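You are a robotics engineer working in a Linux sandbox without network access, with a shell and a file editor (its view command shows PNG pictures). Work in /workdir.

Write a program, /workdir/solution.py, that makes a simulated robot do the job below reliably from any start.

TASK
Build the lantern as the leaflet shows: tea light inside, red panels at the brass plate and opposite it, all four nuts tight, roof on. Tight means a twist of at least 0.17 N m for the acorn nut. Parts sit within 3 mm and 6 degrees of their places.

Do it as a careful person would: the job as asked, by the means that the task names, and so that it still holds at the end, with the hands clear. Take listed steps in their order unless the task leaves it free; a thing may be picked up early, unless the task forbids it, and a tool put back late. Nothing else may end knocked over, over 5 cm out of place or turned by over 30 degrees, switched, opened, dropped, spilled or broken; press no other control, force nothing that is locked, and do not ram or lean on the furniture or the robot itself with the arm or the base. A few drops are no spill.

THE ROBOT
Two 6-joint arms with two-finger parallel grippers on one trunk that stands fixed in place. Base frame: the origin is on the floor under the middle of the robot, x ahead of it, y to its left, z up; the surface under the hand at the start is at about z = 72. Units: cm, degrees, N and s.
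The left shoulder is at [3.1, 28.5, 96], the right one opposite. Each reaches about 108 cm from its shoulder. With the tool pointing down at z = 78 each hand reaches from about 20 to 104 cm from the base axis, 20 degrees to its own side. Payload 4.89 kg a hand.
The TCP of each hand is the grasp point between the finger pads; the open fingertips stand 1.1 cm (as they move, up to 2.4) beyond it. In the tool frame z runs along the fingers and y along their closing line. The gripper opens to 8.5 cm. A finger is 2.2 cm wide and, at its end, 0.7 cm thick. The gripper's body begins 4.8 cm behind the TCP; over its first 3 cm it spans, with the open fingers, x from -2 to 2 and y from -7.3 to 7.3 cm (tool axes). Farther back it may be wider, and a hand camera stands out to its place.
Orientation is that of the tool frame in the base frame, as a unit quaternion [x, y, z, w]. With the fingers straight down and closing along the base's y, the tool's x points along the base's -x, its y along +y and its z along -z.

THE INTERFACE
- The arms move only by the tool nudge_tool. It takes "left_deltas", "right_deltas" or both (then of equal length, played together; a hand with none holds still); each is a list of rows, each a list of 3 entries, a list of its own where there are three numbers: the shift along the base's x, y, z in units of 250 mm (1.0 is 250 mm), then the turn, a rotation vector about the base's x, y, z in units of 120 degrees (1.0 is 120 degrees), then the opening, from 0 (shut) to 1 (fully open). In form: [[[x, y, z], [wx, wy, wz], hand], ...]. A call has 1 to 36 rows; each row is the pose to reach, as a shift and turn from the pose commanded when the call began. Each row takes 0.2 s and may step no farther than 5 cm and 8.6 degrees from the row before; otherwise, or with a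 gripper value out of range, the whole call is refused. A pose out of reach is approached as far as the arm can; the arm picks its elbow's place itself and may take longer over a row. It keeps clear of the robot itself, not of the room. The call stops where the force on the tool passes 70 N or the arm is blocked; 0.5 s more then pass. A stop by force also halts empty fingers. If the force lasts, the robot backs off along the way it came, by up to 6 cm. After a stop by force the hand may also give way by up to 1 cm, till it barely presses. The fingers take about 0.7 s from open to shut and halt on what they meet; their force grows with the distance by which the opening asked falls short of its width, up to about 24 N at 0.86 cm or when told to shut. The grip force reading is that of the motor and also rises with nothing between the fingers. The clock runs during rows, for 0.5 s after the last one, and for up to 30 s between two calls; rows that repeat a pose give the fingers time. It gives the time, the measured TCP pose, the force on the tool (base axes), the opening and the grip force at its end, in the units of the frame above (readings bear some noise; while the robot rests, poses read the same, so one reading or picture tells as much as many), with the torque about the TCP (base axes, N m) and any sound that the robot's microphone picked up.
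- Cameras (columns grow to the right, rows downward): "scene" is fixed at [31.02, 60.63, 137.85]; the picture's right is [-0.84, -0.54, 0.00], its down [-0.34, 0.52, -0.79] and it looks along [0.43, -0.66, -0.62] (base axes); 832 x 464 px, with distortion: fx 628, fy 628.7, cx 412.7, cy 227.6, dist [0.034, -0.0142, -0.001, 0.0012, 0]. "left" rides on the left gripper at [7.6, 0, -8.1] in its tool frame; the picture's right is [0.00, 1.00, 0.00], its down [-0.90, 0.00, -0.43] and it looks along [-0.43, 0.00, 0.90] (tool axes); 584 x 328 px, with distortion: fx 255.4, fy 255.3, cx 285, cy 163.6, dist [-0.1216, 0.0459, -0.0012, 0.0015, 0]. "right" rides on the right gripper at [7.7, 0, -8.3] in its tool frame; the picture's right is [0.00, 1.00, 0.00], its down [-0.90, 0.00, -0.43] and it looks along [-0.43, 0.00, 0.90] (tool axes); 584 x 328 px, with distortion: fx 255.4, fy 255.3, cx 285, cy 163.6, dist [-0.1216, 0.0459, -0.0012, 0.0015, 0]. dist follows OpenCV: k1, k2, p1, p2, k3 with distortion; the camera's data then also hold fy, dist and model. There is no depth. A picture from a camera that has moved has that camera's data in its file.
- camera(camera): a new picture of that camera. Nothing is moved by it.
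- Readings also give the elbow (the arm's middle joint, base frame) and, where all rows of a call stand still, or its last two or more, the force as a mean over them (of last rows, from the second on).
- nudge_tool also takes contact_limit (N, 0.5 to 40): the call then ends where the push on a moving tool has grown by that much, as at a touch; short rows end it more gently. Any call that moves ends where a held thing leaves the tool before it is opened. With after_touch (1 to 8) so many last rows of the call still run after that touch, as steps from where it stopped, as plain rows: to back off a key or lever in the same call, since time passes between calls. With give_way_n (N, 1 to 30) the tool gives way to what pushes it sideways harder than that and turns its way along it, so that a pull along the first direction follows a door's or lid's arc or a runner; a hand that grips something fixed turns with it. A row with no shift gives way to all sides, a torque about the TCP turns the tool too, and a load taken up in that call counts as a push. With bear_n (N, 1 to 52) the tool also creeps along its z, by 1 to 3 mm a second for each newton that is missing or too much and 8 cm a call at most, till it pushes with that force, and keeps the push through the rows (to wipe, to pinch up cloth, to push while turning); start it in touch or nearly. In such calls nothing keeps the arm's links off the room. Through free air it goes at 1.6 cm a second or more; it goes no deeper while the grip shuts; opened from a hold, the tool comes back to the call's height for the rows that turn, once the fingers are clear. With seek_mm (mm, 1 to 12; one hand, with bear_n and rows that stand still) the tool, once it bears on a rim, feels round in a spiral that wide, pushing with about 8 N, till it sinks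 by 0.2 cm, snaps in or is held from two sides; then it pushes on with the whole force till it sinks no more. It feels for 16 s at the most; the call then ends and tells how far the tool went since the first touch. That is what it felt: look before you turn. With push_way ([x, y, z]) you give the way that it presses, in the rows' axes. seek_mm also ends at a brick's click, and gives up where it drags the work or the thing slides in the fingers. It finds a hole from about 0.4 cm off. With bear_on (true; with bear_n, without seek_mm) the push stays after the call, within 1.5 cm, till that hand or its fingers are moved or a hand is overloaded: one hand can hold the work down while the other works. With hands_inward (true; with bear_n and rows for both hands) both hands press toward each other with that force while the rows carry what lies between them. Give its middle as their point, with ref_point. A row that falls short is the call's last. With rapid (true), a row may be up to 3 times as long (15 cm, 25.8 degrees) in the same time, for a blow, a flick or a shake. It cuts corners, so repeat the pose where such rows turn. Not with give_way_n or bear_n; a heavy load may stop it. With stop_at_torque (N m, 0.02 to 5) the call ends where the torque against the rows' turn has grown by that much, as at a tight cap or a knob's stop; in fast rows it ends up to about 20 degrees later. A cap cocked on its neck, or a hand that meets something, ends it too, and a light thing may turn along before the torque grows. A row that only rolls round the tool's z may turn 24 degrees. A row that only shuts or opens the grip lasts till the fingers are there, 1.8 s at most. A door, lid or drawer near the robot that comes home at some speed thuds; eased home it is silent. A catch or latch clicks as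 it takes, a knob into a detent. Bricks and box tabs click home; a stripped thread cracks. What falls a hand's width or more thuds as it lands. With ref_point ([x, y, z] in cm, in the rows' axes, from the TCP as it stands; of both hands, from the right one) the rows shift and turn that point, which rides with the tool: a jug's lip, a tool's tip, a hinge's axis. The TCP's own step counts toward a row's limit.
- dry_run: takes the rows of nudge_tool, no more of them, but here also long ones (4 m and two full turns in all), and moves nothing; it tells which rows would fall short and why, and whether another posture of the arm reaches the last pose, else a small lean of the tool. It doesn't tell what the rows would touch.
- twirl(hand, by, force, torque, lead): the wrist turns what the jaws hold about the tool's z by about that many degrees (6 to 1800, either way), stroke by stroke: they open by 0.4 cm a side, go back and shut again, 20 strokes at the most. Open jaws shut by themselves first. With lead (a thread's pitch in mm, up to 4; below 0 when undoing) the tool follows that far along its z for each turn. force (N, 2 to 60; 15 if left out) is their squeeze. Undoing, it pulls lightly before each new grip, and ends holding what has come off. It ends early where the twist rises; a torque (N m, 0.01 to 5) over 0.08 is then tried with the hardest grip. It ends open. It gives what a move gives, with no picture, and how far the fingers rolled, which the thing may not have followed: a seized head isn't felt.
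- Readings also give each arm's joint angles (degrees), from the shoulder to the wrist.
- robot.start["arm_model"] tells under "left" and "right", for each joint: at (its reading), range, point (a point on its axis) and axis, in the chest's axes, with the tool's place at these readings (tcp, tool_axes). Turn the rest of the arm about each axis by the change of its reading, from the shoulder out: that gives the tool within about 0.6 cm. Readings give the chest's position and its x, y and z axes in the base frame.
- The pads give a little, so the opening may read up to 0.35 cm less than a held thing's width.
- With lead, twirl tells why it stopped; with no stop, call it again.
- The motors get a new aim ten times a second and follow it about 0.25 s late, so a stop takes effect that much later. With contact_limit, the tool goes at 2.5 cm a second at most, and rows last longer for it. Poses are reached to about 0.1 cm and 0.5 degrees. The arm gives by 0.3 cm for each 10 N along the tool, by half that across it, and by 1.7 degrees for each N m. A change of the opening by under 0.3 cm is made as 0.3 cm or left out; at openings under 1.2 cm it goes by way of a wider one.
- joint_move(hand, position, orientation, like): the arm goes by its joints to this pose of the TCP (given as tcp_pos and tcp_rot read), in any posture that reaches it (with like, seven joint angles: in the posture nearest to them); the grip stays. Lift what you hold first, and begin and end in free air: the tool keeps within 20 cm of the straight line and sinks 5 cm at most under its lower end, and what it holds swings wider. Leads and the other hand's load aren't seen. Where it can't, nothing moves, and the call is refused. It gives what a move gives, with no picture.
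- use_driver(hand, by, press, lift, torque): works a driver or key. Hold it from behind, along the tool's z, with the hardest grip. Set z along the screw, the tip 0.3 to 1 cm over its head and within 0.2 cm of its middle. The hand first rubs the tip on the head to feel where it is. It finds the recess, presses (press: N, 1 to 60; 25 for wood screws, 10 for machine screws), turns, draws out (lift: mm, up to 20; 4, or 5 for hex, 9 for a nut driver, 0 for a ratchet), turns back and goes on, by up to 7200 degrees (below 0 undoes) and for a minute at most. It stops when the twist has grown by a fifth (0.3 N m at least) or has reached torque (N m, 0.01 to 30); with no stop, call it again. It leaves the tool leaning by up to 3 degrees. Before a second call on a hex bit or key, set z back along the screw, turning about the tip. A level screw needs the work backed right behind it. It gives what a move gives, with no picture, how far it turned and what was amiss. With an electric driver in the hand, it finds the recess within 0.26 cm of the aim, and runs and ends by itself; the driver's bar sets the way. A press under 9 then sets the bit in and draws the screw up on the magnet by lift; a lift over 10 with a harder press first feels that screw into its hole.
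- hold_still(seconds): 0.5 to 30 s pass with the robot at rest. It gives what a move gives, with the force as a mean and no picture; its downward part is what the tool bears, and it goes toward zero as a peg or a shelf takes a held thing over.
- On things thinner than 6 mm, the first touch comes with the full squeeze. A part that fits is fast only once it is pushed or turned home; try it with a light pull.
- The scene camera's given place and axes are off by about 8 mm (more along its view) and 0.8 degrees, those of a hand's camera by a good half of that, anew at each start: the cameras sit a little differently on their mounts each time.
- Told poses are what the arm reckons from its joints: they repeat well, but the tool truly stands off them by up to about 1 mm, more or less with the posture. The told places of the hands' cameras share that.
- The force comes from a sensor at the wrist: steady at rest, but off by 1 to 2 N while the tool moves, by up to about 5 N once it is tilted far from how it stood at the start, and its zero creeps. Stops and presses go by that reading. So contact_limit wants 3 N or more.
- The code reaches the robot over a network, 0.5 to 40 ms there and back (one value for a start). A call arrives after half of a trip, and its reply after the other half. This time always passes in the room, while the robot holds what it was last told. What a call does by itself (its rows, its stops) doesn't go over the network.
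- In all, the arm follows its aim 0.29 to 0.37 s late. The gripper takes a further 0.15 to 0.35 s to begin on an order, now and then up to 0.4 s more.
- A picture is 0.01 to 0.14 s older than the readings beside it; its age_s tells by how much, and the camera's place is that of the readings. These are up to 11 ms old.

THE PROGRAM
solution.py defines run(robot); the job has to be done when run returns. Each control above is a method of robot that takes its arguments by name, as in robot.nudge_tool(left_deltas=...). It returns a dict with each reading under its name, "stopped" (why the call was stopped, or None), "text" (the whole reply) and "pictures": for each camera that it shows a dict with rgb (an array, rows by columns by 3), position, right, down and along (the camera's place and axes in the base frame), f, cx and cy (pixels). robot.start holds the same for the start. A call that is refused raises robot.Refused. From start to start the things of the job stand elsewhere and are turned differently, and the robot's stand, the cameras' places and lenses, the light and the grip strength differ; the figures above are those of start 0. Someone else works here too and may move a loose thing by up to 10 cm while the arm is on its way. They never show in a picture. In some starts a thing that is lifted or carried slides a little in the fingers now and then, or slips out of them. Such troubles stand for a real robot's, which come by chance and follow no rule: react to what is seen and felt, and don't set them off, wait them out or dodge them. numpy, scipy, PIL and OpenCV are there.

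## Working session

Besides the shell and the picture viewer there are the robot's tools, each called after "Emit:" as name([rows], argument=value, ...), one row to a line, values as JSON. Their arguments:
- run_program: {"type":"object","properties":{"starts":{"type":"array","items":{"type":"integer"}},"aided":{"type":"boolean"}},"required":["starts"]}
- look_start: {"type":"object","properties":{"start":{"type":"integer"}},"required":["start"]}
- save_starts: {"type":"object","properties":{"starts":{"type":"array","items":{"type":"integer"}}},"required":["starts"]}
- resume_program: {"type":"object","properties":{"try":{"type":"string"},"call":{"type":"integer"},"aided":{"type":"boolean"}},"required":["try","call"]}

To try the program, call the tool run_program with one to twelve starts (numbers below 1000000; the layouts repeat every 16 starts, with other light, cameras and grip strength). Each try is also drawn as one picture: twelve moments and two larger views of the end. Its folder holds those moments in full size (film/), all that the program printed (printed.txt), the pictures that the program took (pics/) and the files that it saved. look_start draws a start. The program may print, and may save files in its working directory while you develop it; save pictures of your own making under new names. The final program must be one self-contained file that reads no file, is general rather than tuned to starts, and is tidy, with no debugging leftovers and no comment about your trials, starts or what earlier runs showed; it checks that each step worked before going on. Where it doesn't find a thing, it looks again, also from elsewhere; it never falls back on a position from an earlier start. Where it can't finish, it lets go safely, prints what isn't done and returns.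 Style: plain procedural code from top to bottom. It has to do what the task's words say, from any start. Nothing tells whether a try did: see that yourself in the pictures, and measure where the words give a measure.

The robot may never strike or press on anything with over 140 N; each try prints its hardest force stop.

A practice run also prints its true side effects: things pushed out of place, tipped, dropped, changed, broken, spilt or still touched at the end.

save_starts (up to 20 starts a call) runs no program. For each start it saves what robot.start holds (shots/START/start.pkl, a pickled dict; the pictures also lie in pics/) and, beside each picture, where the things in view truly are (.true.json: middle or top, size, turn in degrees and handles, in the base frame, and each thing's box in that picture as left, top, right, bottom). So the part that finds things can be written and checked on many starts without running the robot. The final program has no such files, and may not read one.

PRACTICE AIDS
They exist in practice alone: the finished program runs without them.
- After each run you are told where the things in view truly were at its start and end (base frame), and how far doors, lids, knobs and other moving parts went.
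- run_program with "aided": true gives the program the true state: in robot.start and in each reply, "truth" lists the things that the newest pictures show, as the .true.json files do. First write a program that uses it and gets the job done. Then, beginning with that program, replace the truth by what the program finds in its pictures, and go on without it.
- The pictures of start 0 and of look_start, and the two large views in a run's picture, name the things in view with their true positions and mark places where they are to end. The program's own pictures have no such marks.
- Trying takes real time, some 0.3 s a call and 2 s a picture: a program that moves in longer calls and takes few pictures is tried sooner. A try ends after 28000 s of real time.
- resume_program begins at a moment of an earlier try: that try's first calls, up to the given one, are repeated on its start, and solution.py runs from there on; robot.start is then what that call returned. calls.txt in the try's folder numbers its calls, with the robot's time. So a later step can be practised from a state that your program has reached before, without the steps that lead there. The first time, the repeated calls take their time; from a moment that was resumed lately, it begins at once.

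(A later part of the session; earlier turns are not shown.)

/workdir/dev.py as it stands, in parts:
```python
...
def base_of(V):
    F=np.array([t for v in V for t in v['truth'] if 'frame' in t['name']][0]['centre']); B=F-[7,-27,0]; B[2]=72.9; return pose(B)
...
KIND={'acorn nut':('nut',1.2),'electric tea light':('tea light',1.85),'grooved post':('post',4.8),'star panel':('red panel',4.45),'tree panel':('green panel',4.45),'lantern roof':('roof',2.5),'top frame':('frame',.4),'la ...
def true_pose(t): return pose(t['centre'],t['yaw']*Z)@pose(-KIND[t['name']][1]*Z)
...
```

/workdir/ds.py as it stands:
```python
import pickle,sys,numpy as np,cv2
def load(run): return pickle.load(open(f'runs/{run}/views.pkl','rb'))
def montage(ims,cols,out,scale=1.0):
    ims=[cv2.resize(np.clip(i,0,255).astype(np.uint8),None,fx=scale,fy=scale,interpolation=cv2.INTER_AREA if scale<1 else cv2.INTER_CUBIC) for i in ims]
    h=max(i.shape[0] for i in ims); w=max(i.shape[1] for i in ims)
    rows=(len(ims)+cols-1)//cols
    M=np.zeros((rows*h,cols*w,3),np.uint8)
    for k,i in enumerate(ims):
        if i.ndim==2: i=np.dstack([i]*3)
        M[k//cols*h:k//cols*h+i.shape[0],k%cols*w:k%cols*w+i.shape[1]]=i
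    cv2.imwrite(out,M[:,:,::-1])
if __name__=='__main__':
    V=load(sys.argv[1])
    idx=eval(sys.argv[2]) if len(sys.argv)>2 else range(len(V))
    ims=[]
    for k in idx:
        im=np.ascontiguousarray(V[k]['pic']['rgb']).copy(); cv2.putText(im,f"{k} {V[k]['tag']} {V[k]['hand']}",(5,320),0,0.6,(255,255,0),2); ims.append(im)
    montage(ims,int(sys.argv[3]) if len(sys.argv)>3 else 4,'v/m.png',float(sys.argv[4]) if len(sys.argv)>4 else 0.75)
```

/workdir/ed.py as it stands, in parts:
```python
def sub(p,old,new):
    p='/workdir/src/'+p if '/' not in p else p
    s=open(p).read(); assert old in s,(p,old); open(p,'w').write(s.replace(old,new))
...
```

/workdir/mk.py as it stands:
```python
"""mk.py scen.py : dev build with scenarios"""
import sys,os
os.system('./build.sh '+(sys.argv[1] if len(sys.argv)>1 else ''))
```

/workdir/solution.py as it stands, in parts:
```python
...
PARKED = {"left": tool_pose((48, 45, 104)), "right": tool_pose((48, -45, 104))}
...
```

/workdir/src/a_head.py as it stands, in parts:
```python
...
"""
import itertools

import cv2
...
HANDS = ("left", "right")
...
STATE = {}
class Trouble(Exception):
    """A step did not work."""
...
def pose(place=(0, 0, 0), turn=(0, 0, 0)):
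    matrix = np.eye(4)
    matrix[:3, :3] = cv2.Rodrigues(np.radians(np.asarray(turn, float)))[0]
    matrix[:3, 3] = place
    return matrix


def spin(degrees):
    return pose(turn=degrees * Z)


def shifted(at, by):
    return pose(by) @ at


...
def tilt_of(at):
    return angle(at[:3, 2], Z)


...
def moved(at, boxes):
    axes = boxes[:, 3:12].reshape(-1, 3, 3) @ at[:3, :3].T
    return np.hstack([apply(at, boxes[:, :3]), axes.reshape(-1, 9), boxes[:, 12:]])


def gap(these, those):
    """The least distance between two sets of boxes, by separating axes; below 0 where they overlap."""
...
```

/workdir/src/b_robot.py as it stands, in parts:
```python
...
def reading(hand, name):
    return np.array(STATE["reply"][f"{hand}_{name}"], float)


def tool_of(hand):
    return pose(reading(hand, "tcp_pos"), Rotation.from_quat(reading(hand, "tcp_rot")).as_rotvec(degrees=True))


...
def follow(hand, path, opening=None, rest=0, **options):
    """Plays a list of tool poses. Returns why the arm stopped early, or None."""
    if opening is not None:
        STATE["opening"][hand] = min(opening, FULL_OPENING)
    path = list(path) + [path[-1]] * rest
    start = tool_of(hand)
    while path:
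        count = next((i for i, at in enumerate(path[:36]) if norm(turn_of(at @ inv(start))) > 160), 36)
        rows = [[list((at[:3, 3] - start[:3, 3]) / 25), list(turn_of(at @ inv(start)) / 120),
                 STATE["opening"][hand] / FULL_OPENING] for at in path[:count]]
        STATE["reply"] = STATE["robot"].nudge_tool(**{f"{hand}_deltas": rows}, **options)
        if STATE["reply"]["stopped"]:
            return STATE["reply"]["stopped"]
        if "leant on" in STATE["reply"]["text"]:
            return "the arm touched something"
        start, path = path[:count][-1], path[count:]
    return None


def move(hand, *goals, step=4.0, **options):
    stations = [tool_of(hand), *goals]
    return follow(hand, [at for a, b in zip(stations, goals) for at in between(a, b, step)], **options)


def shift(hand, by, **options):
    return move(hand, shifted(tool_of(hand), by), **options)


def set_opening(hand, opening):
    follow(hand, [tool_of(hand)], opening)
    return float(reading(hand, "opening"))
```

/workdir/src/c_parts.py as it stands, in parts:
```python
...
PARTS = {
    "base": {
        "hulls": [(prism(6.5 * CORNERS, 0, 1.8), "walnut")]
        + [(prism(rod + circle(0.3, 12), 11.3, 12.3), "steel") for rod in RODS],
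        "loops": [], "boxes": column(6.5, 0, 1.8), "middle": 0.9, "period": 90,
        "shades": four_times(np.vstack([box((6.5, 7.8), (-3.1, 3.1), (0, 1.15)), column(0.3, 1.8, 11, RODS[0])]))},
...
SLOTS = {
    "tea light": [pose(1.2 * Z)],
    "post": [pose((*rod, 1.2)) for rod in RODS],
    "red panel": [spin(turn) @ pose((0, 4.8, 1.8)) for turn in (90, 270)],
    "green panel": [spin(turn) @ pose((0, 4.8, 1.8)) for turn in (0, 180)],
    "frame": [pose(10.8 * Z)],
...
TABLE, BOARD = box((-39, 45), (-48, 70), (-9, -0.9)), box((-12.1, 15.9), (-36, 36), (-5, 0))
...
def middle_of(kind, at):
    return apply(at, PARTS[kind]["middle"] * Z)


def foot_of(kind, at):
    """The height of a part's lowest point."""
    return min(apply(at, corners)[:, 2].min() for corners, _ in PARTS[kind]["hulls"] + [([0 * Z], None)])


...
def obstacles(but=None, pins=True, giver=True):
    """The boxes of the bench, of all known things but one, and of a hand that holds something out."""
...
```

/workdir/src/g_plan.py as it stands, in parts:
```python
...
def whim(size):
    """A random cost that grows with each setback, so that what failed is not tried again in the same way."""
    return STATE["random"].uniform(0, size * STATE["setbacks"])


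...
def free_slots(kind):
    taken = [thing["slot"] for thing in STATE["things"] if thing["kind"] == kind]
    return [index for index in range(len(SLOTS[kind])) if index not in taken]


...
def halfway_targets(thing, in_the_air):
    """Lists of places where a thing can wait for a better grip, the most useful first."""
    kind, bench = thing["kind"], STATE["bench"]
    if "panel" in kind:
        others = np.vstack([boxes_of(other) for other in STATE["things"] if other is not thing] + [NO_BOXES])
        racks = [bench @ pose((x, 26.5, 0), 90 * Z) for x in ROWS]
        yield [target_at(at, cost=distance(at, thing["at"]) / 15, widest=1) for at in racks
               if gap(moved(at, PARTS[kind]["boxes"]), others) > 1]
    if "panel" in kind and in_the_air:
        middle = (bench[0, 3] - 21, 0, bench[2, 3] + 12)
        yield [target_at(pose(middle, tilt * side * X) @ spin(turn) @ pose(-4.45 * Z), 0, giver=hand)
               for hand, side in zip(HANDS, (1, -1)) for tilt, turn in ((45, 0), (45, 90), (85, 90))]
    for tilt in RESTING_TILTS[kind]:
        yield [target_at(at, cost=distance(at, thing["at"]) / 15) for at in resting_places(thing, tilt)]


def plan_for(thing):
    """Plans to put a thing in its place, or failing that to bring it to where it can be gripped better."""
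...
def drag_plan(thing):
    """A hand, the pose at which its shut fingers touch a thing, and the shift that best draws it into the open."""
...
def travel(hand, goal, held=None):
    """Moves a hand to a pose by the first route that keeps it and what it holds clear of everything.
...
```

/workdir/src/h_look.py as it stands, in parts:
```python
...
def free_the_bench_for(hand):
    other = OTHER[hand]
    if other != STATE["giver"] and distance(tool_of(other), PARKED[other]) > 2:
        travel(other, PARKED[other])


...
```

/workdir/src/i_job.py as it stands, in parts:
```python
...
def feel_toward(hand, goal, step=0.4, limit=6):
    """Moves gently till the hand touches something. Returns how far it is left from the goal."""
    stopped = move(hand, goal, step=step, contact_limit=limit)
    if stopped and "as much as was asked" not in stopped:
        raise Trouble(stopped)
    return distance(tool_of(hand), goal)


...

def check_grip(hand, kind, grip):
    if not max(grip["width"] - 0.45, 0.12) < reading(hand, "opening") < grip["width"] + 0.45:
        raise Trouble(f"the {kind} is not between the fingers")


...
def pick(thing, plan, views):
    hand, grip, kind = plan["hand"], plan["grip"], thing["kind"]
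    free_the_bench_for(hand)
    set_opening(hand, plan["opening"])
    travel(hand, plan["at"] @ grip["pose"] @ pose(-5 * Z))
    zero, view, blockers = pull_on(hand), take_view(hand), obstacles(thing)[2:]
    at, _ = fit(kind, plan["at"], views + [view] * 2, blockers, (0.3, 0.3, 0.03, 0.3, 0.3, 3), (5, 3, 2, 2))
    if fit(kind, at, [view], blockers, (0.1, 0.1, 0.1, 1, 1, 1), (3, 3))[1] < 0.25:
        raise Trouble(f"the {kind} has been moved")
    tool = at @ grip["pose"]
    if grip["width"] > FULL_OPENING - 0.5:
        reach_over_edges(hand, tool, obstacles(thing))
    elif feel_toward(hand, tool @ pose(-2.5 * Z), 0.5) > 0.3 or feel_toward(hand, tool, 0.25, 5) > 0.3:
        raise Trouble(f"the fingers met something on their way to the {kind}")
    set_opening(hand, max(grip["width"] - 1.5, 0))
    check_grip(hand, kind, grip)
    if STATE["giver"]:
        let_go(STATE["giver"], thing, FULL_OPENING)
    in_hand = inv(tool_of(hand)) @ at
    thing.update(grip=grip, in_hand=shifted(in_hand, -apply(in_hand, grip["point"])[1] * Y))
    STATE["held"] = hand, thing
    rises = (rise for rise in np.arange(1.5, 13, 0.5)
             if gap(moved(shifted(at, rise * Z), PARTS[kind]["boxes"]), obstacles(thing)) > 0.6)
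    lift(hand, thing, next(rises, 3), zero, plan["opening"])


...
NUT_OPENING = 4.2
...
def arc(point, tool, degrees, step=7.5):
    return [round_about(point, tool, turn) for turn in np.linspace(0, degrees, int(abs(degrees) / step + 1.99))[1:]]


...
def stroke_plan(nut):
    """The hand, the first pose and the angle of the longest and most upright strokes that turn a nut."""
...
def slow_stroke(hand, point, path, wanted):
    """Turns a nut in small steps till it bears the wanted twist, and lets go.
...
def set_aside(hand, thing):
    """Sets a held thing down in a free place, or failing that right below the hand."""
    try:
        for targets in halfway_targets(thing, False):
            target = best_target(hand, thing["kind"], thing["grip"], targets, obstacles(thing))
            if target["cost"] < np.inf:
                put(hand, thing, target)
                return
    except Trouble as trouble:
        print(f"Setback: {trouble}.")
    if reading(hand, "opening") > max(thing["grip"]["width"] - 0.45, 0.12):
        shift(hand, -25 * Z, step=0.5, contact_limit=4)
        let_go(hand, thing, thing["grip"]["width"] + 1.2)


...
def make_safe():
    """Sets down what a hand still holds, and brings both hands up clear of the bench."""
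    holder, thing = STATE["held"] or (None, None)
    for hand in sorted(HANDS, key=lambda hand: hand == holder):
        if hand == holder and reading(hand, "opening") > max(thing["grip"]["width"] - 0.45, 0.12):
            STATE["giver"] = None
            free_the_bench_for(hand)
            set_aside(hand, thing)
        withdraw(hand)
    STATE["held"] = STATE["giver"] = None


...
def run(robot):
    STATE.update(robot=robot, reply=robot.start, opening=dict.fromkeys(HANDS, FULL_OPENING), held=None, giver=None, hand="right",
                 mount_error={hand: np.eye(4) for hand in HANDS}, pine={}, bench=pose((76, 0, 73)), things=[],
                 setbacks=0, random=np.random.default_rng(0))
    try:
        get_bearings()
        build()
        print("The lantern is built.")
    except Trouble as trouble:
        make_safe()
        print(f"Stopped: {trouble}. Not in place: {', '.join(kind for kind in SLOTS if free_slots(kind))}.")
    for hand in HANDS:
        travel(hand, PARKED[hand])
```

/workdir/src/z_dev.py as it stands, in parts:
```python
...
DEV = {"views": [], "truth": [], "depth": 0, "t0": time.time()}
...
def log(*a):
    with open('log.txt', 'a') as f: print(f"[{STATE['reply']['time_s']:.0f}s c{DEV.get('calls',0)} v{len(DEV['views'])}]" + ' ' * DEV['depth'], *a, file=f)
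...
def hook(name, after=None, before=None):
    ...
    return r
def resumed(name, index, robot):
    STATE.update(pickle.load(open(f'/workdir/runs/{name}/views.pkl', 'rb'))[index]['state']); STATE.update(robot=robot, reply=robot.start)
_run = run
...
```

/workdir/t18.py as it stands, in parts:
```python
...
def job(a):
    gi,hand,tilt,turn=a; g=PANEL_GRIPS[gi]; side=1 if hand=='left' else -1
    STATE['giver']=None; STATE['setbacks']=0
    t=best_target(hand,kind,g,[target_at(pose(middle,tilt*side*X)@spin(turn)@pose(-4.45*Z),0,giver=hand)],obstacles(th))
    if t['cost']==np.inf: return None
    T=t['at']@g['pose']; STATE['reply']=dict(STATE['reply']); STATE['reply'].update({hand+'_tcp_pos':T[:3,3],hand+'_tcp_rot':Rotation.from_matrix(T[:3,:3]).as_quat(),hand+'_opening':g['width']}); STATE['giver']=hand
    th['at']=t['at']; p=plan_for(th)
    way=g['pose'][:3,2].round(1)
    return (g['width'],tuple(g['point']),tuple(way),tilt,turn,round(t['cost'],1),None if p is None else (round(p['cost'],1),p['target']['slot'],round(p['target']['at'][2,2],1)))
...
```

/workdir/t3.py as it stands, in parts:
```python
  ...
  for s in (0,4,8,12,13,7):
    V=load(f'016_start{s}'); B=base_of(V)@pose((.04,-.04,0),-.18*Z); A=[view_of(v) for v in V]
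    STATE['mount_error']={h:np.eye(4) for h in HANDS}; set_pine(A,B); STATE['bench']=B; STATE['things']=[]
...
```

```bash
cd /workdir && cat > /tmp/e.py <<'EOF'
import sys; sys.path.insert(0,'/workdir')
from ed import *
sub('g_plan.py','@ pose(-4.45 * Z), 0, giver=hand)','@ pose(-4.45 * Z), 0, cost=tilt / 10, giver=hand)')
sub('b_robot.py','''        STATE["reply"] = STATE["robot"].nudge_tool(**{f"{hand}_deltas": rows}, **options)
''','''        try:
            STATE["reply"] = STATE["robot"].nudge_tool(**{f"{hand}_deltas": rows}, **options)
        except STATE["robot"].Refused as refusal:
            raise Trouble(f"a move was refused ({refusal})") from refusal
''')
sub('i_job.py','''def check_grip(hand, kind, grip):
    if not max(grip["width"] - 0.45, 0.12) < reading(hand, "opening") < grip["width"] + 0.45:
''','''def holds(hand, grip):
    return reading(hand, "opening") > max(grip["width"] - 0.45, 0.12)


def check_grip(hand, kind, grip):
    if not holds(hand, grip) or reading(hand, "opening") > grip["width"] + 0.45:
''')
sub('i_job.py','''    try:
        for targets in halfway_targets(thing, False):
''','''    try:
        free_the_bench_for(hand)
        for targets in halfway_targets(thing, False):
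''')
sub('i_job.py','''    if reading(hand, "opening") > max(thing["grip"]["width"] - 0.45, 0.12):
        shift(''','''    if holds(hand, thing["grip"]):
        shift(''')
sub('i_job.py','''        if hand == holder and reading(hand, "opening") > max(thing["grip"]["width"] - 0.45, 0.12):
            STATE["giver"] = None
            free_the_bench_for(hand)
''','''        if hand == holder and holds(hand, thing["grip"]):
            STATE["giver"] = None
''')
sub('i_job.py','''    for hand in HANDS:
        travel(hand, PARKED[hand])''','''    for hand in HANDS:
        with contextlib.suppress(Trouble):
            travel(hand, PARKED[hand])''')
sub('a_head.py','import itertools\n','import contextlib\nimport itertools\n')
s=open('/workdir/src/z_dev.py').read()
s=s.replace('''def resumed(''','''def _recheck(kind):
    if kind == 'roof' and DEV['scen'].get('recheck') and not DEV.get('rechecked'):
        DEV['rechecked'] = True
        for nut in [t for t in STATE['things'] if t['kind'] == 'nut']:
            hand, first, span = stroke_plan(nut); point = (STATE["base"] @ SLOTS["nut"][nut["slot"]])[:3, 3]
            free_the_bench_for(hand); set_opening(hand, NUT_OPENING); travel(hand, shifted(first, 2 * Z) @ pose(-2 * Z)); feel_toward(hand, first, 0.3)
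            log('RECHECK', nut['slot']); slow_stroke(hand, point, arc(point, first, -20, 1.5), 0.17); move(hand, tool_of(hand) @ pose(-5 * Z), step=1)
hook('advance', before=_recheck)
def resumed(''')
open('/workdir/src/z_dev.py','w').write(s)
EOF
python3 /tmp/e.py && cat > s1.py <<'EOF'
P = ('red panel', 'green panel'); L = ('frame', 'nut', 'roof')
SCEN = {12: dict(skip=('tea light', *P), recheck=True),
        1: dict(skip=('tea light', *L), drop={'red panel': [.55, .3], 'green panel': [.3, .7]}),
        9: dict(skip=('tea light', *L), drop={'red panel': [.15, .6], 'green panel': [.75, .45]}),
        5: dict(skip=L, drop={'red panel': [.85, .45], 'green panel': [.6, .95]}),
        4: dict(skip=(*P, 'nut'), drop={'tea light': [.5], 'post': [.3, .8, None, .55], 'frame': [.5], 'roof': [.4]}),
        48: dict(recheck=True)}
EOF
python3 mk.py s1.py
```

```text
(no output)
```

```bash
cd /workdir && cat > t20.py <<'EOF'
"""Monte Carlo of the planner for dropped parts"""
from dev import *
import copy
rng=np.random.default_rng(int(sys.argv[1])); only=sys.argv[3:] 
L={}
for s in (0,4,8,12,13,7):
    V=load(f'016_start{s}'); B=base_of(V); T=[]
    for v in V:
        for t in v['truth']:
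            if t['name'] in KIND and 'base' not in t['name'] and not any(t['name']==u['name'] and norm(np.subtract(t['centre'],u['centre']))<.5 for u in T): T.append(t)
    th=[]
    for t in T:
        k=KIND[t['name']][0]; at=true_pose(t)
        if t['tilt']: at=pose(t['centre'],-t['tilt']*Y if k!='nut' else t['tilt']*Y)@pose(-KIND[t['name']][1]*Z)
        th.append((k,inv(B)@at))
    L[s]=th
del V
BASES=[(76,1.8)]*3+[(71,6.8),(71,-8.2),(76,6.8),(71,1.8),(71,1.8),(81,6.8),(81,6.8),(81,6.8),(81,11.8),(81,11.8),(76,-8.2),(86,6.8),(71,11.8)]
TILTS={'tea light':(0,0,90,90,150),'post':(90,),'red panel':(90,),'green panel':(90,),'frame':(0,180),'nut':(0,90,90,123,45),'roof':(0,0,0,125)}
def fake(h,T,o):
    STATE['reply']={h+'_tcp_pos':T[:3,3],h+'_tcp_rot':Rotation.from_matrix(T[:3,:3]).as_quat(),h+'_opening':o}
for n in range(int(sys.argv[2])):
    s=rng.choice(list(L)); b=BASES[rng.integers(16)]; B=pose((*b,72.9))
    STATE.update(bench=B,base=B,things=[{'kind':k,'at':B@a,'slot':None} for k,a in L[s]],setbacks=0,random=np.random.default_rng(0),hand='right',giver=None)
    order=[t for k in SLOTS for t in sorted([t for t in STATE['things'] if t['kind']==k],key=lambda t:t['at'][0,3])]
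    k=rng.choice([i for i,t in enumerate(order) if not only or t['kind'].split()[-1] in only])
    for t in order[:k]:
        t['slot']=free_slots(t['kind'])[0]; t['at']=B@SLOTS[t['kind']][t['slot']]
    th=order[k]; kind=th['kind']; a,z=th['at'][:3,3],(B@SLOTS[kind][free_slots(kind)[0]])[:3,3]
    for _ in range(300):
        p=a+rng.uniform()*(z-a)+rng.normal(0,5,3); turn=spin(rng.uniform(0,360))@pose(turn=rng.choice(TILTS[kind])*X)@pose(-PARTS[kind]['middle']*Z)
        ok=[at for f in (-.9,0,1.8,11.6) for at in [pose((p[0],p[1],72.9+f-foot_of(kind,turn)))@turn] if -.02<gap(moved(shifted(at,.5*Z*(kind in('nut','roof','tea light'))),PARTS[kind]['boxes']),obstacles(th)) and gap(moved(at,PARTS[kind]['boxes']),obstacles(th))<.05]
        if ok: break
    else: continue
    th['at']=ok[0]; rel=inv(B)@th['at']; head=f"{n} {kind} #{k} L{s} B{b} at {middle_of(kind,rel).round(1)} t{tilt_of(rel):.0f} z-axis {rel[:2,2].round(1)}:"; steps=[]; t0=time.time()
    try:
        for _ in range(9):
            p=plan_for(th)
            if p is None:
                if STATE['giver']: raise Trouble('taker')
                h,t,d=drag_plan(th); th['at']=shifted(th['at'],d); steps.append(f'drag{norm(d):.0f}'); STATE['setbacks']+=1; continue
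            steps.append(f"{p['hand'][0]}{p['cost']:.0f}{'H' if p['target']['giver'] else ''}"); th['at']=p['target']['at']; STATE['giver']=p['target']['giver']
            if STATE['giver']: fake(p['hand'],th['at']@p['grip']['pose'],p['grip']['width'])
            if p['target']['slot'] is not None: res='OK'; break
        else: res='FAIL loop'
    except Trouble as e: res='FAIL '+str(e)
    print(res,head,' '.join(steps),f'{time.time()-t0:.0f}s',flush=True)
EOF
(nohup python3 t20.py 1 400 > mc1.txt 2>&1 &); sleep 45; cat mc1.txt
```

```text
OK 0 nut #11 L8 B(81, 6.8) at [-9.1 -3.9  1.4] t45 z-axis [-0.6 -0.3]: l10 l4 7s
OK 1 frame #9 L4 B(71, 1.8) at [11.9 -0.6 12. ] t0 z-axis [0. 0.]: l5 0s
OK 2 post #3 L13 B(81, 11.8) at [13.6  8.7  1. ] t90 z-axis [-0.2  1. ]: l13 l17 3s
OK 3 green panel #8 L7 B(81, 6.8) at [ 7.9 11.4  2. ] t90 z-axis [ 0.1 -1. ]: l23H r9 1s
OK 4 post #1 L0 B(76, 6.8) at [-6.8  8.4  1. ] t90 z-axis [0.9 0.4]: l18 0s
OK 5 green panel #8 L12 B(76, 1.8) at [12.   9.   0.2] t90 z-axis [-0.3 -0.9]: l30H r7 3s
OK 6 frame #9 L13 B(71, 1.8) at [  1.8 -25.2   2.2] t0 z-axis [0. 0.]: r6 0s
OK 7 frame #9 L7 B(71, 1.8) at [-5.2 -7.4 12. ] t0 z-axis [0. 0.]: r6 0s
```

Emit:
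run_program(starts=[12,1,9,5,4,48,55,56,60,61], aided=true)

```text
start 12: the program ran to its end; ended at 4412 s after 3230 calls; force stops 0; side effects: none; picture: runs/022_start12/film.png
truly, at the start (base frame, cm): electric tea light middle [67.5, -8.7, 73.8], turned -55.0 degrees; grooved post middle [79.0, 21.8, 77.7], turned -90.0 degrees; grooved post middle [85.0, 21.8, 77.7], turned -90.0 degrees; grooved post middle [91.0, 21.8, 77.7], turned -90.0 degrees; grooved post middle [97.0, 21.8, 77.7], turned -90.0 degrees; star panel middle [79.0, 33.3, 77.3], turned -90.0 degrees; star panel middle [91.0, 33.3, 77.3], turned -90.0 degrees; tree panel middle [85.0, 33.3, 77.3], turned -90.0 degrees; tree panel middle [97.0, 33.3, 77.3], turned -90.0 degrees; top frame middle [93.0, -20.2, 74.5], turned -90.0 degrees; lantern roof middle [74.9, -21.4, 75.4], turned 51.0 degrees; acorn nut middle [79.0, -5.7, 74.1], turned -90.0 degrees; acorn nut middle [85.0, -5.7, 74.1], turned -90.0 degrees; acorn nut middle [91.0, -5.7, 74.1], turned -90.0 degrees; acorn nut middle [100.2, -8.0, 74.1], turned -4.0 degrees
truly, at the end (base frame, cm): electric tea light middle [67.5, -8.7, 73.8], turned -55.0 degrees; grooved post middle [90.9, 11.5, 78.9], turned -90.0 degrees; grooved post middle [81.2, 11.6, 78.9], turned -90.0 degrees; grooved post middle [81.1, 2.0, 78.9], turned -90.0 degrees; grooved post middle [90.8, 1.9, 78.9], turned -91.0 degrees; star panel middle [79.1, 33.3, 77.3], turned -90.0 degrees; star panel middle [91.1, 33.3, 77.3], turned -90.0 degrees; tree panel middle [85.1, 33.3, 77.3], turned -90.0 degrees; tree panel middle [97.1, 33.3, 77.3], turned -90.0 degrees; top frame middle [85.9, 6.8, 84.1], turned -91.0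 degrees; lantern roof middle [85.9, 6.7, 86.3], turned 89.0 degrees; acorn nut middle [81.2, 11.6, 85.7], turned -162.0 degrees; acorn nut middle [81.2, 2.0, 85.7], turned 173.0 degrees; acorn nut middle [90.8, 1.9, 85.7], turned -144.0 degrees; acorn nut middle [90.8, 11.5, 85.7], turned -38.0 degrees
Setback: the nut does not come tight.
The lantern is built.

start 1: the program ran to its end; ended at 1493 s after 689 calls; force stops 0; side effects: none; picture: runs/022_start1/film.png
truly, at the start (base frame, cm): electric tea light middle [60.9, -14.7, 74.7], turned 164.0 degrees; grooved post middle [64.0, 21.8, 77.7], turned -90.0 degrees; grooved post middle [70.0, 21.8, 77.7], turned -90.0 degrees; grooved post middle [76.0, 21.8, 77.7], turned -90.0 degrees; grooved post middle [82.0, 21.8, 77.7], turned -90.0 degrees; star panel middle [64.0, 33.3, 77.3], turned -90.0 degrees; star panel middle [76.0, 33.3, 77.3], turned -90.0 degrees; tree panel middle [70.0, 33.3, 77.3], turned -90.0 degrees; tree panel middle [82.0, 33.3, 77.3], turned -90.0 degrees; top frame middle [78.0, -20.2, 74.5], turned -90.0 degrees; lantern roof middle [57.5, -25.2, 75.1], turned -2.0 degrees; acorn nut middle [60.9, -7.5, 74.1], turned 61.0 degrees; acorn nut middle [71.8, -5.4, 74.1], turned 46.0 degrees; acorn nut middle [76.0, -5.7, 74.1], turned -90.0 degrees; acorn nut middle [82.0, -5.7, 74.1], turned -90.0 degrees; napkin middle [65.4, 55.5, 73.9], its own corners [[57.6, 64.6, 72.5], [58.2, 48.2, 72.5], [72.9, 47.0, 73.6], [72.2, 61.5, 72.5]], 35% lying open
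truly, at the end (base frame, cm): electric tea light middle [60.8, -10.4, 74.7], turned 164.0 degrees; grooved post middle [75.7, 16.1, 78.9], turned -90.0 degrees; grooved post middle [66.1, 16.1, 78.9], turned -89.0 degrees; grooved post middle [66.1, 6.4, 78.9], turned -91.0 degrees; grooved post middle [75.7, 6.4, 78.9], turned -90.0 degrees; star panel middle [66.1, 11.2, 79.1], turned 90.0 degrees; star panel middle [75.6, 11.2, 79.1], turned 90.0 degrees; tree panel middle [70.8, 16.1, 79.1], turned -1.0 degrees; tree panel middle [70.6, 20.9, 74.1], turned -97.0 degrees; top frame middle [77.7, -16.0, 74.5], turned -90.0 degrees; lantern roof middle [56.8, -21.1, 75.1], turned 8.0 degrees; acorn nut middle [60.8, -3.2, 74.1], turned 61.0 degrees; acorn nut middle [71.7, -1.2, 74.1], turned 45.0 degrees; acorn nut middle [75.8, -1.5, 74.1], turned -91.0 degrees; acorn nut middle [81.8, -1.6, 74.1], turned -90.0 degrees; napkin middle [65.4, 56.8, 73.8], its own corners [[57.7, 66.0, 72.5], [58.1, 49.2, 72.5], [72.9, 48.2, 73.6], [72.6, 62.9, 72.5]], 37% lying open
Setback: dev drop.
Setback: dev drop.
Setback: dev drop.
Setback: dev drop.
Setback: the green panel had to be drawn into the open.
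Setback: the green panel had to be drawn into the open.
Setback: the green panel had to be drawn into the open.
Setback: the green panel had to be drawn into the open.
Setback: the green panel had to be drawn into the open.
Setback: the green panel had to be drawn into the open.
Setback: the green panel had to be drawn into the open.
Stopped: the green panel had to be drawn into the open. Not in place: green panel.

start 9: the program ran to its end; ended at 1198 s after 556 calls; force stops 0; side effects: none; picture: runs/022_start9/film.png
truly, at the start (base frame, cm): electric tea light middle [49.3, -23.3, 73.8], turned 150.0 degrees; grooved post middle [69.0, 6.8, 77.7], turned -90.0 degrees; grooved post middle [75.0, 6.8, 77.7], turned -90.0 degrees; grooved post middle [81.0, 6.8, 77.7], turned -90.0 degrees; grooved post middle [87.0, 6.8, 77.7], turned -90.0 degrees; star panel middle [69.0, 18.3, 77.3], turned -90.0 degrees; star panel middle [81.0, 18.3, 77.3], turned -90.0 degrees; tree panel middle [75.0, 18.3, 77.3], turned -90.0 degrees; tree panel middle [87.0, 18.3, 77.3], turned -90.0 degrees; top frame middle [83.0, -35.2, 74.5], turned -90.0 degrees; lantern roof middle [67.5, -40.8, 75.4], turned -90.0 degrees; acorn nut middle [56.1, -26.0, 73.2], turned -44.0 degrees; acorn nut middle [75.4, -24.0, 74.1], turned 122.0 degrees; acorn nut middle [81.0, -20.7, 74.1], turned -90.0 degrees; acorn nut middle [85.3, -21.0, 74.1], turned 71.0 degrees; napkin middle [70.4, 40.5, 73.9], its own corners [[62.6, 49.6, 72.5], [63.2, 33.2, 72.5], [77.9, 32.0, 73.6], [77.2, 46.5, 72.5]], 35% lying open
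truly, at the end (base frame, cm): electric tea light middle [49.3, -23.3, 73.8], turned 150.0 degrees; grooved post middle [71.2, -3.5, 78.9], turned -90.0 degrees; grooved post middle [71.2, -13.0, 78.9], turned -90.0 degrees; grooved post middle [80.7, -13.0, 78.9], turned -92.0 degrees; star panel middle [71.2, -8.2, 79.1], turned -90.0 degrees; star panel middle [80.8, -8.2, 79.1], turned 90.0 degrees; tree panel middle [75.9, -3.5, 79.1], turned 180.0 degrees; tree panel middle [76.0, -13.0, 79.1], turned 0.0 degrees; top frame middle [83.0, -35.2, 74.5], turned -90.0 degrees; lantern roof middle [67.5, -40.8, 75.4], turned -90.0 degrees; acorn nut middle [56.1, -26.0, 73.2], turned -44.0 degrees; acorn nut middle [75.4, -24.0, 74.1], turned 122.0 degrees; acorn nut middle [81.0, -20.7, 74.1], turned -90.0 degrees; acorn nut middle [85.3, -21.0, 74.1], turned 71.0 degrees; white bin middle [70.2, 40.5, 74.0], turned -90.0 degrees
Setback: dev drop.
Setback: dev drop.
Setback: dev drop.
Setback: dev drop.
The lantern is built.

start 5: the program ran to its end; ended at 1025 s after 483 calls; force stops 0; side effects: none; picture: runs/022_start5/film.png
truly, at the start (base frame, cm): electric tea light middle [62.3, -9.1, 73.8], turned -3.0 degrees; grooved post middle [74.0, 21.8, 77.7], turned -90.0 degrees; grooved post middle [80.0, 21.8, 77.7], turned -90.0 degrees; grooved post middle [86.0, 21.8, 77.7], turned -90.0 degrees; grooved post middle [92.0, 21.8, 77.7], turned -90.0 degrees; star panel middle [74.0, 33.3, 77.3], turned -90.0 degrees; star panel middle [86.0, 33.3, 77.3], turned -90.0 degrees; tree panel middle [80.0, 33.3, 77.3], turned -90.0 degrees; tree panel middle [92.0, 33.3, 77.3], turned -90.0 degrees; top frame middle [88.0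, -20.2, 74.5], turned -90.0 degrees; lantern roof middle [68.0, -27.4, 75.2], turned 65.0 degrees; acorn nut middle [75.5, -6.1, 74.1], turned -69.0 degrees; acorn nut middle [80.7, -4.2, 74.1], turned 71.0 degrees; acorn nut middle [86.0, -5.7, 74.1], turned -90.0 degrees; acorn nut middle [91.0, -5.2, 74.1], turned 5.0 degrees; lantern base middle [81.0, 6.8, 79.0], turned -90.0 degrees
truly, at the end (base frame, cm): grooved post middle [85.8, 11.6, 78.9], turned -89.0 degrees; grooved post middle [76.1, 11.6, 78.9], turned -91.0 degrees; grooved post middle [76.1, 1.9, 78.9], turned -89.0 degrees; grooved post middle [85.8, 2.0, 78.9], turned -90.0 degrees; star panel middle [76.1, 6.7, 79.1], turned -90.0 degrees; star panel middle [85.8, 6.8, 79.1], turned -90.0 degrees; tree panel middle [81.0, 11.6, 79.1], turned -1.0 degrees; tree panel middle [81.1, 2.0, 79.1], turned 180.0 degrees; top frame middle [88.0, -20.2, 74.5], turned -90.0 degrees; lantern roof middle [68.0, -27.4, 75.2], turned 65.0 degrees; acorn nut middle [75.5, -6.1, 74.1], turned -69.0 degrees; acorn nut middle [80.7, -4.2, 74.1], turned 71.0 degrees; acorn nut middle [86.0, -5.7, 74.1], turned -90.0 degrees; acorn nut middle [91.0, -5.2, 74.1], turned 5.0 degrees; napkin middle [75.4, 55.5, 73.9], its own corners [[67.6, 64.6, 72.5], [68.2, 48.2, 72.5], [82.9, 47.0, 73.6], [82.2, 61.5, 72.5]], 35% lying open; white bin middle [75.2, 55.5, 74.0], turned -90.0 degrees
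Setback: dev drop.
Setback: dev drop.
Setback: dev drop.
Setback: dev drop.
The lantern is built.

start 4: the program ran to its end; ended at 1182 s after 571 calls; force stops 0; side effects: none; picture: runs/022_start4/film.png
truly, at the start (base frame, cm): electric tea light middle [57.9, -17.9, 74.4], turned 32.0 degrees; grooved post middle [64.0, 16.8, 77.7], turned -90.0 degrees; grooved post middle [70.0, 16.8, 77.7], turned -90.0 degrees; grooved post middle [76.0, 16.8, 77.7], turned -90.0 degrees; grooved post middle [82.0, 16.8, 77.7], turned -90.0 degrees; star panel middle [64.0, 28.3, 77.3], turned -90.0 degrees; star panel middle [76.0, 28.3, 77.3], turned -90.0 degrees; tree panel middle [70.0, 28.3, 77.3], turned -90.0 degrees; tree panel middle [82.0, 28.3, 77.3], turned -90.0 degrees; top frame middle [78.0, -25.2, 74.5], turned -90.0 degrees; lantern roof middle [57.0, -28.5, 75.1], turned -164.0 degrees; acorn nut middle [60.4, -12.2, 74.1], turned -7.0 degrees; acorn nut middle [70.2, -15.4, 74.1], turned 45.0 degrees; acorn nut middle [76.0, -10.7, 74.1], turned -90.0 degrees; acorn nut middle [84.0, -9.6, 74.1], turned -147.0 degrees; napkin middle [65.4, 50.5, 73.9], its own corners [[57.6, 59.6, 72.5], [58.2, 43.2, 72.5], [72.9, 42.0, 73.6], [72.2, 56.5, 72.5]], 35% lying open
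truly, at the end (base frame, cm): electric tea light middle [71.0, 1.7, 75.9], turned 78.0 degrees; grooved post middle [75.7, 6.6, 78.9], turned -90.0 degrees; grooved post middle [66.1, 6.6, 78.9], turned -90.0 degrees; grooved post middle [66.1, -3.0, 78.9], turned -91.0 degrees; grooved post middle [75.7, -3.1, 78.9], turned -90.0 degrees; star panel middle [64.0, 28.3, 77.3], turned -90.0 degrees; star panel middle [76.0, 28.3, 77.3], turned -90.0 degrees; tree panel middle [70.0, 28.3, 77.3], turned -90.0 degrees; tree panel middle [82.0, 28.3, 77.3], turned -90.0 degrees; top frame middle [71.0, 1.8, 84.1], turned -90.0 degrees; lantern roof middle [71.0, 1.8, 86.3], turned -90.0 degrees; acorn nut middle [60.4, -12.2, 74.1], turned -7.0 degrees; acorn nut middle [70.2, -15.4, 74.1], turned 45.0 degrees; acorn nut middle [76.0, -10.7, 74.1], turned -90.0 degrees; acorn nut middle [84.0, -9.6, 74.1], turned -147.0 degrees; napkin middle [65.4, 50.5, 73.9], its own corners [[57.6, 59.6, 72.5], [58.2, 43.2, 72.5], [72.9, 42.0, 73.6], [72.2, 56.5, 72.5]], 35% lying open
Setback: dev drop.
Setback: dev drop.
Setback: dev drop.
Setback: dev drop.
Setback: dev drop.
Setback: dev drop.
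The lantern is built.

start 48: the program ran to its end; ended at 3029 s after 1719 calls; force stops 0; side effects: none; picture: runs/022_start48/film.png
truly, at the start (base frame, cm): electric tea light middle [67.4, -19.5, 74.7], turned -34.0 degrees; grooved post middle [69.0, 16.8, 77.7], turned -90.0 degrees; grooved post middle [75.0, 16.8, 77.7], turned -90.0 degrees; grooved post middle [81.0, 16.8, 77.7], turned -90.0 degrees; grooved post middle [87.0, 16.8, 77.7], turned -90.0 degrees; star panel middle [69.0, 28.3, 77.3], turned -90.0 degrees; star panel middle [81.0, 28.3, 77.3], turned -90.0 degrees; tree panel middle [75.0, 28.3, 77.3], turned -90.0 degrees; tree panel middle [87.0, 28.3, 77.3], turned -90.0 degrees; top frame middle [83.0, -25.2, 74.5], turned -90.0 degrees; lantern roof middle [52.1, -28.5, 74.5], turned -29.0 degrees; acorn nut middle [60.3, -13.3, 73.2], turned 13.0 degrees; acorn nut middle [78.5, -15.2, 74.1], turned 58.0 degrees; acorn nut middle [82.0, -9.4, 74.1], turned -36.0 degrees; acorn nut middle [94.2, -8.5, 73.1], turned 103.0 degrees; lantern base middle [76.0, 1.8, 79.0], turned -90.0 degrees
truly, at the end (base frame, cm): grooved post middle [81.0, 6.5, 78.9], turned -91.0 degrees; grooved post middle [71.4, 6.7, 78.9], turned -91.0 degrees; grooved post middle [71.2, -2.9, 78.9], turned -91.0 degrees; grooved post middle [80.8, -3.1, 78.9], turned -91.0 degrees; star panel middle [71.3, 1.9, 79.1], turned 89.0 degrees; star panel middle [80.9, 1.7, 79.1], turned -91.0 degrees; tree panel middle [76.2, 6.5, 79.1], turned 178.0 degrees; tree panel middle [76.0, -3.0, 79.1], turned -2.0 degrees; top frame middle [76.2, 1.7, 84.1], turned -91.0 degrees; lantern roof middle [76.1, 1.7, 86.3], turned -1.0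 degrees; acorn nut middle [71.4, 6.7, 85.7], turned -25.0 degrees; acorn nut middle [81.0, 6.5, 85.7], turned 61.0 degrees; acorn nut middle [80.9, -3.1, 85.7], turned -144.0 degrees; acorn nut middle [71.3, -2.9, 85.7], turned 35.0 degrees; white bin middle [70.2, 50.5, 74.0], turned -90.0 degrees
Setback: the roof has been moved.
The lantern is built.

start 55: the program ran to its end; ended at 2301 s after 1335 calls; force stops 0; side effects: none; picture: runs/022_start55/film.png
truly, at the start (base frame, cm): electric tea light middle [72.3, -6.7, 74.7], turned -73.0 degrees; grooved post middle [74.0, 26.8, 77.7], turned -90.0 degrees; grooved post middle [80.0, 26.8, 77.7], turned -90.0 degrees; grooved post middle [86.0, 26.8, 77.7], turned -90.0 degrees; grooved post middle [92.0, 26.8, 77.7], turned -90.0 degrees; star panel middle [74.0, 38.3, 77.3], turned -90.0 degrees; star panel middle [86.0, 38.3, 77.3], turned -90.0 degrees; tree panel middle [80.0, 38.3, 77.3], turned -90.0 degrees; tree panel middle [92.0, 38.3, 77.3], turned -90.0 degrees; top frame middle [88.0, -15.2, 74.5], turned -90.0 degrees; lantern roof middle [68.0, -14.6, 75.2], turned -89.0 degrees; acorn nut middle [63.1, 0.2, 73.2], turned -178.0 degrees; acorn nut middle [80.0, -0.7, 74.1], turned -90.0 degrees; acorn nut middle [82.5, -4.5, 74.1], turned -178.0 degrees; acorn nut middle [94.8, -1.8, 74.1], turned 88.0 degrees; lantern base middle [81.0, 11.8, 79.0], turned -90.0 degrees
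truly, at the end (base frame, cm): grooved post middle [76.4, 16.7, 78.9], turned -91.0 degrees; grooved post middle [76.1, 7.1, 78.9], turned -94.0 degrees; grooved post middle [85.8, 6.9, 78.9], turned -91.0 degrees; star panel middle [76.2, 11.9, 79.1], turned -91.0 degrees; tree panel middle [81.1, 7.0, 79.1], turned -1.0 degrees; top frame middle [81.0, 11.8, 84.1], turned -92.0 degrees; lantern roof middle [81.0, 11.8, 86.3], turned -91.0 degrees; acorn nut middle [76.2, 7.1, 85.7], turned 141.0 degrees; acorn nut middle [76.3, 16.7, 85.7], turned 144.0 degrees; acorn nut middle [85.8, 6.9, 85.7], turned 89.0 degrees; acorn nut middle [85.9, 16.5, 85.7], turned 120.0 degrees; napkin middle [75.4, 60.5, 73.9], its own corners [[67.6, 69.6, 72.5], [68.2, 53.2, 72.5], [82.9, 52.0, 73.6], [82.2, 66.5, 72.5]], 35% lying open; white bin middle [75.2, 60.5, 74.0], turned -90.0 degrees
Setback: the nut has been moved.
The lantern is built.

start 56: the program ran to its end; ended at 3988 s after 2667 calls; force stops 0; side effects: none; picture: runs/022_start56/film.png
truly, at the start (base frame, cm): electric tea light middle [73.1, -8.7, 74.7], turned 31.0 degrees; grooved post middle [74.0, 26.8, 77.7], turned -90.0 degrees; grooved post middle [80.0, 26.8, 77.7], turned -90.0 degrees; grooved post middle [86.0, 26.8, 77.7], turned -90.0 degrees; grooved post middle [92.0, 26.8, 77.7], turned -90.0 degrees; star panel middle [74.0, 38.3, 77.3], turned -90.0 degrees; star panel middle [86.0, 38.3, 77.3], turned -90.0 degrees; tree panel middle [80.0, 38.3, 77.3], turned -90.0 degrees; tree panel middle [92.0, 38.3, 77.3], turned -90.0 degrees; top frame middle [88.0, -15.2, 74.5], turned -90.0 degrees; lantern roof middle [72.0, -18.6, 75.4], turned 83.0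 degrees; acorn nut middle [74.0, -0.7, 74.1], turned -90.0 degrees; acorn nut middle [78.8, 1.2, 74.1], turned -70.0 degrees; acorn nut middle [82.5, -4.7, 74.1], turned 88.0 degrees; acorn nut middle [99.3, -4.5, 73.1], turned 60.0 degrees; lantern base middle [81.0, 11.8, 79.0], turned -90.0 degrees
truly, at the end (base frame, cm): grooved post middle [86.0, 16.4, 78.9], turned -91.0 degrees; grooved post middle [76.3, 16.6, 78.9], turned -91.0 degrees; grooved post middle [76.1, 7.0, 78.9], turned -91.0 degrees; grooved post middle [85.8, 6.8, 78.9], turned -91.0 degrees; star panel middle [76.2, 11.9, 79.1], turned -91.0 degrees; tree panel middle [81.2, 16.5, 79.1], turned -1.0 degrees; tree panel middle [81.1, 7.0, 79.1], turned -1.0 degrees; top frame middle [81.0, 11.7, 84.1], turned -91.0 degrees; lantern roof middle [81.0, 11.8, 86.3], turned 90.0 degrees; acorn nut middle [76.3, 16.6, 85.7], turned -163.0 degrees; acorn nut middle [76.2, 7.0, 85.7], turned 147.0 degrees; acorn nut middle [85.9, 16.5, 85.7], turned 74.0 degrees; acorn nut middle [85.8, 6.9, 85.7], turned 103.0 degrees; white bin middle [75.2, 60.5, 74.0], turned -90.0 degrees
Setback: no post is to be seen.
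Setback: the nut does not come tight.
The lantern is built.

start 60: the program ran to its end; ended at 3630 s after 2217 calls; force stops 0; side effects: none; picture: runs/022_start60/film.png
truly, at the start (base frame, cm): electric tea light middle [67.5, -8.7, 73.8], turned -55.0 degrees; grooved post middle [79.0, 21.8, 77.7], turned -90.0 degrees; grooved post middle [85.0, 21.8, 77.7], turned -90.0 degrees; grooved post middle [91.0, 21.8, 77.7], turned -90.0 degrees; grooved post middle [97.0, 21.8, 77.7], turned -90.0 degrees; star panel middle [79.0, 33.3, 77.3], turned -90.0 degrees; star panel middle [91.0, 33.3, 77.3], turned -90.0 degrees; tree panel middle [85.0, 33.3, 77.3], turned -90.0 degrees; tree panel middle [97.0, 33.3, 77.3], turned -90.0 degrees; top frame middle [93.0, -20.2, 74.5], turned -90.0 degrees; lantern roof middle [74.9, -21.4, 75.4], turned 51.0 degrees; acorn nut middle [79.0, -5.7, 74.1], turned -90.0 degrees; acorn nut middle [85.0, -5.7, 74.1], turned -90.0 degrees; acorn nut middle [91.0, -5.7, 74.1], turned -90.0 degrees; acorn nut middle [100.2, -8.0, 74.1], turned -4.0 degrees; lantern base middle [86.0, 6.8, 79.0], turned -90.0 degrees
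truly, at the end (base frame, cm): grooved post middle [90.8, 11.5, 78.9], turned -91.0 degrees; grooved post middle [81.2, 11.7, 78.9], turned -90.0 degrees; grooved post middle [81.0, 2.1, 78.9], turned -92.0 degrees; star panel middle [81.2, 6.9, 79.1], turned -91.0 degrees; tree panel middle [86.0, 11.6, 79.1], turned 179.0 degrees; tree panel middle [85.9, 2.0, 79.1], turned -1.0 degrees; top frame middle [85.9, 6.8, 84.1], turned -92.0 degrees; lantern roof middle [85.9, 6.8, 86.3], turned 90.0 degrees; acorn nut middle [81.2, 11.7, 85.7], turned -157.0 degrees; acorn nut middle [81.0, 2.1, 85.7], turned 170.0 degrees; acorn nut middle [90.6, 1.9, 85.7], turned -148.0 degrees; acorn nut middle [90.8, 11.5, 85.7], turned -26.0 degrees
Setback: no post is to be seen.
Setback: stopped in row 4 (left hand): the held thing left the tool; the commanded pose is now the measured one.
Setback: the red panel does not go into its place.
Setback: the red panel does not go into its place.
Setback: the nut does not come tight.
The lantern is built.

start 61: the program ran to its end; ended at 3924 s after 2564 calls; force stops 0; side effects: none; picture: runs/022_start61/film.png
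truly, at the start (base frame, cm): electric tea light middle [62.1, -9.9, 74.7], turned 123.0 degrees; grooved post middle [64.0, 26.8, 77.7], turned -90.0 degrees; grooved post middle [70.0, 26.8, 77.7], turned -90.0 degrees; grooved post middle [76.0, 26.8, 77.7], turned -90.0 degrees; grooved post middle [82.0, 26.8, 77.7], turned -90.0 degrees; star panel middle [64.0, 38.3, 77.3], turned -90.0 degrees; star panel middle [76.0, 38.3, 77.3], turned -90.0 degrees; tree panel middle [70.0, 38.3, 77.3], turned -90.0 degrees; tree panel middle [82.0, 38.3, 77.3], turned -90.0 degrees; top frame middle [78.0, -15.2, 74.5], turned -90.0 degrees; lantern roof middle [63.0, -19.5, 75.4], turned 76.0 degrees; acorn nut middle [64.9, -2.0, 74.1], turned -122.0 degrees; acorn nut middle [73.1, -5.9, 74.1], turned 102.0 degrees; acorn nut middle [76.0, -0.7, 74.1], turned -90.0 degrees; acorn nut middle [89.0, -5.3, 73.2], turned 101.0 degrees; lantern base middle [71.0, 11.8, 79.0], turned -90.0 degrees
truly, at the end (base frame, cm): grooved post middle [75.8, 16.4, 78.9], turned -91.0 degrees; grooved post middle [66.0, 7.0, 78.9], turned -91.0 degrees; grooved post middle [75.6, 6.7, 78.9], turned -91.0 degrees; star panel middle [66.1, 11.8, 79.1], turned -91.0 degrees; tree panel middle [70.9, 16.5, 79.1], turned -1.0 degrees; tree panel middle [70.9, 6.8, 79.1], turned -1.0 degrees; top frame middle [71.0, 11.6, 84.1], turned -91.0 degrees; lantern roof middle [71.0, 11.6, 86.3], turned 89.0 degrees; acorn nut middle [66.0, 7.0, 85.7], turned 153.0 degrees; acorn nut middle [75.6, 6.8, 85.7], turned 138.0 degrees; acorn nut middle [66.2, 16.6, 85.7], turned -149.0 degrees; acorn nut middle [75.8, 16.4, 85.7], turned 15.0 degrees; napkin middle [65.4, 60.5, 73.9], its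 own corners [[57.6, 69.6, 72.5], [58.2, 53.2, 72.5], [72.9, 52.0, 73.6], [72.2, 66.5, 72.5]], 35% lying open; white bin middle [65.2, 60.5, 74.0], turned -90.0 degrees
Setback: the tea light has been moved.
Setback: stopped in row 30 (left hand): the held thing left the tool; the commanded pose is now the measured one.
Setback: the nut does not come tight.
Setback: stopped in row 16 (left hand): the held thing left the tool; the commanded pose is now the measured one.
Setback: stopped in row 4 (left hand): the held thing left the tool; the commanded pose is now the measured one.
Setback: stopped in row 7 (left hand): the held thing left the tool; the commanded pose is now the measured one.
Setback: the nut does not come tight.
The lantern is built.
```

```bash
cd /workdir
ls runs | tail -12; for s in 12 1 9 5 4 48 55 56 60 61; do echo $s $(tail -1 runs/022_start$s/log.txt); done; grep -c . mc1.txt; grep -c FAIL mc1.txt; grep FAIL mc1.txt | cut -c1-200 | head -40
```

```text
020_start9
021_start9
022_start1
022_start12
022_start4
022_start48
022_start5
022_start55
022_start56
022_start60
022_start61
022_start9
12 [4412s c3230 v109] end 10060s real
1 [1493s c689 v199] end 2162s real
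9 [1198s c556 v147] end 1758s real
5 [1025s c483 v129] end 1490s real
4 [1182s c571 v157] end 1873s real
48 [3029s c1719 v148] end 5778s real
55 [2301s c1335 v129] end 4369s real
56 [3988s c2667 v160] end 8226s real
60 [3630s c2217 v171] end 7582s real
61 [3924s c2564 v235] end 7834s real
399
6
FAIL there is no way to get at the nut 153 nut #12 L0 B(86, 6.8) at [10.6 -7.   1.2] t90 z-axis [ 0.8 -0.6]:  34s
FAIL there is no way to get at the red panel 207 red panel #6 L8 B(86, 6.8) at [13.8 -6.8  0.2] t90 z-axis [0. 1.]:  1s
FAIL there is no way to get at the nut 232 nut #11 L0 B(76, 1.8) at [-2.6  2.5  3. ] t0 z-axis [0. 0.]:  52s
FAIL loop 263 post #4 L7 B(86, 6.8) at [10.6 -1.9  2.8] t90 z-axis [-0.9  0.5]: drag3 drag3 drag3 drag3 drag3 drag3 drag3 drag3 drag3 13s
FAIL there is no way to get at the nut 281 nut #13 L13 B(81, 6.8) at [9.  1.8 1.2] t90 z-axis [-1.  -0.1]:  55s
FAIL there is no way to get at the nut 333 nut #12 L7 B(81, 11.8) at [-2.9 -1.8  3. ] t123 z-axis [ 0.4 -0.7]:  30s
```

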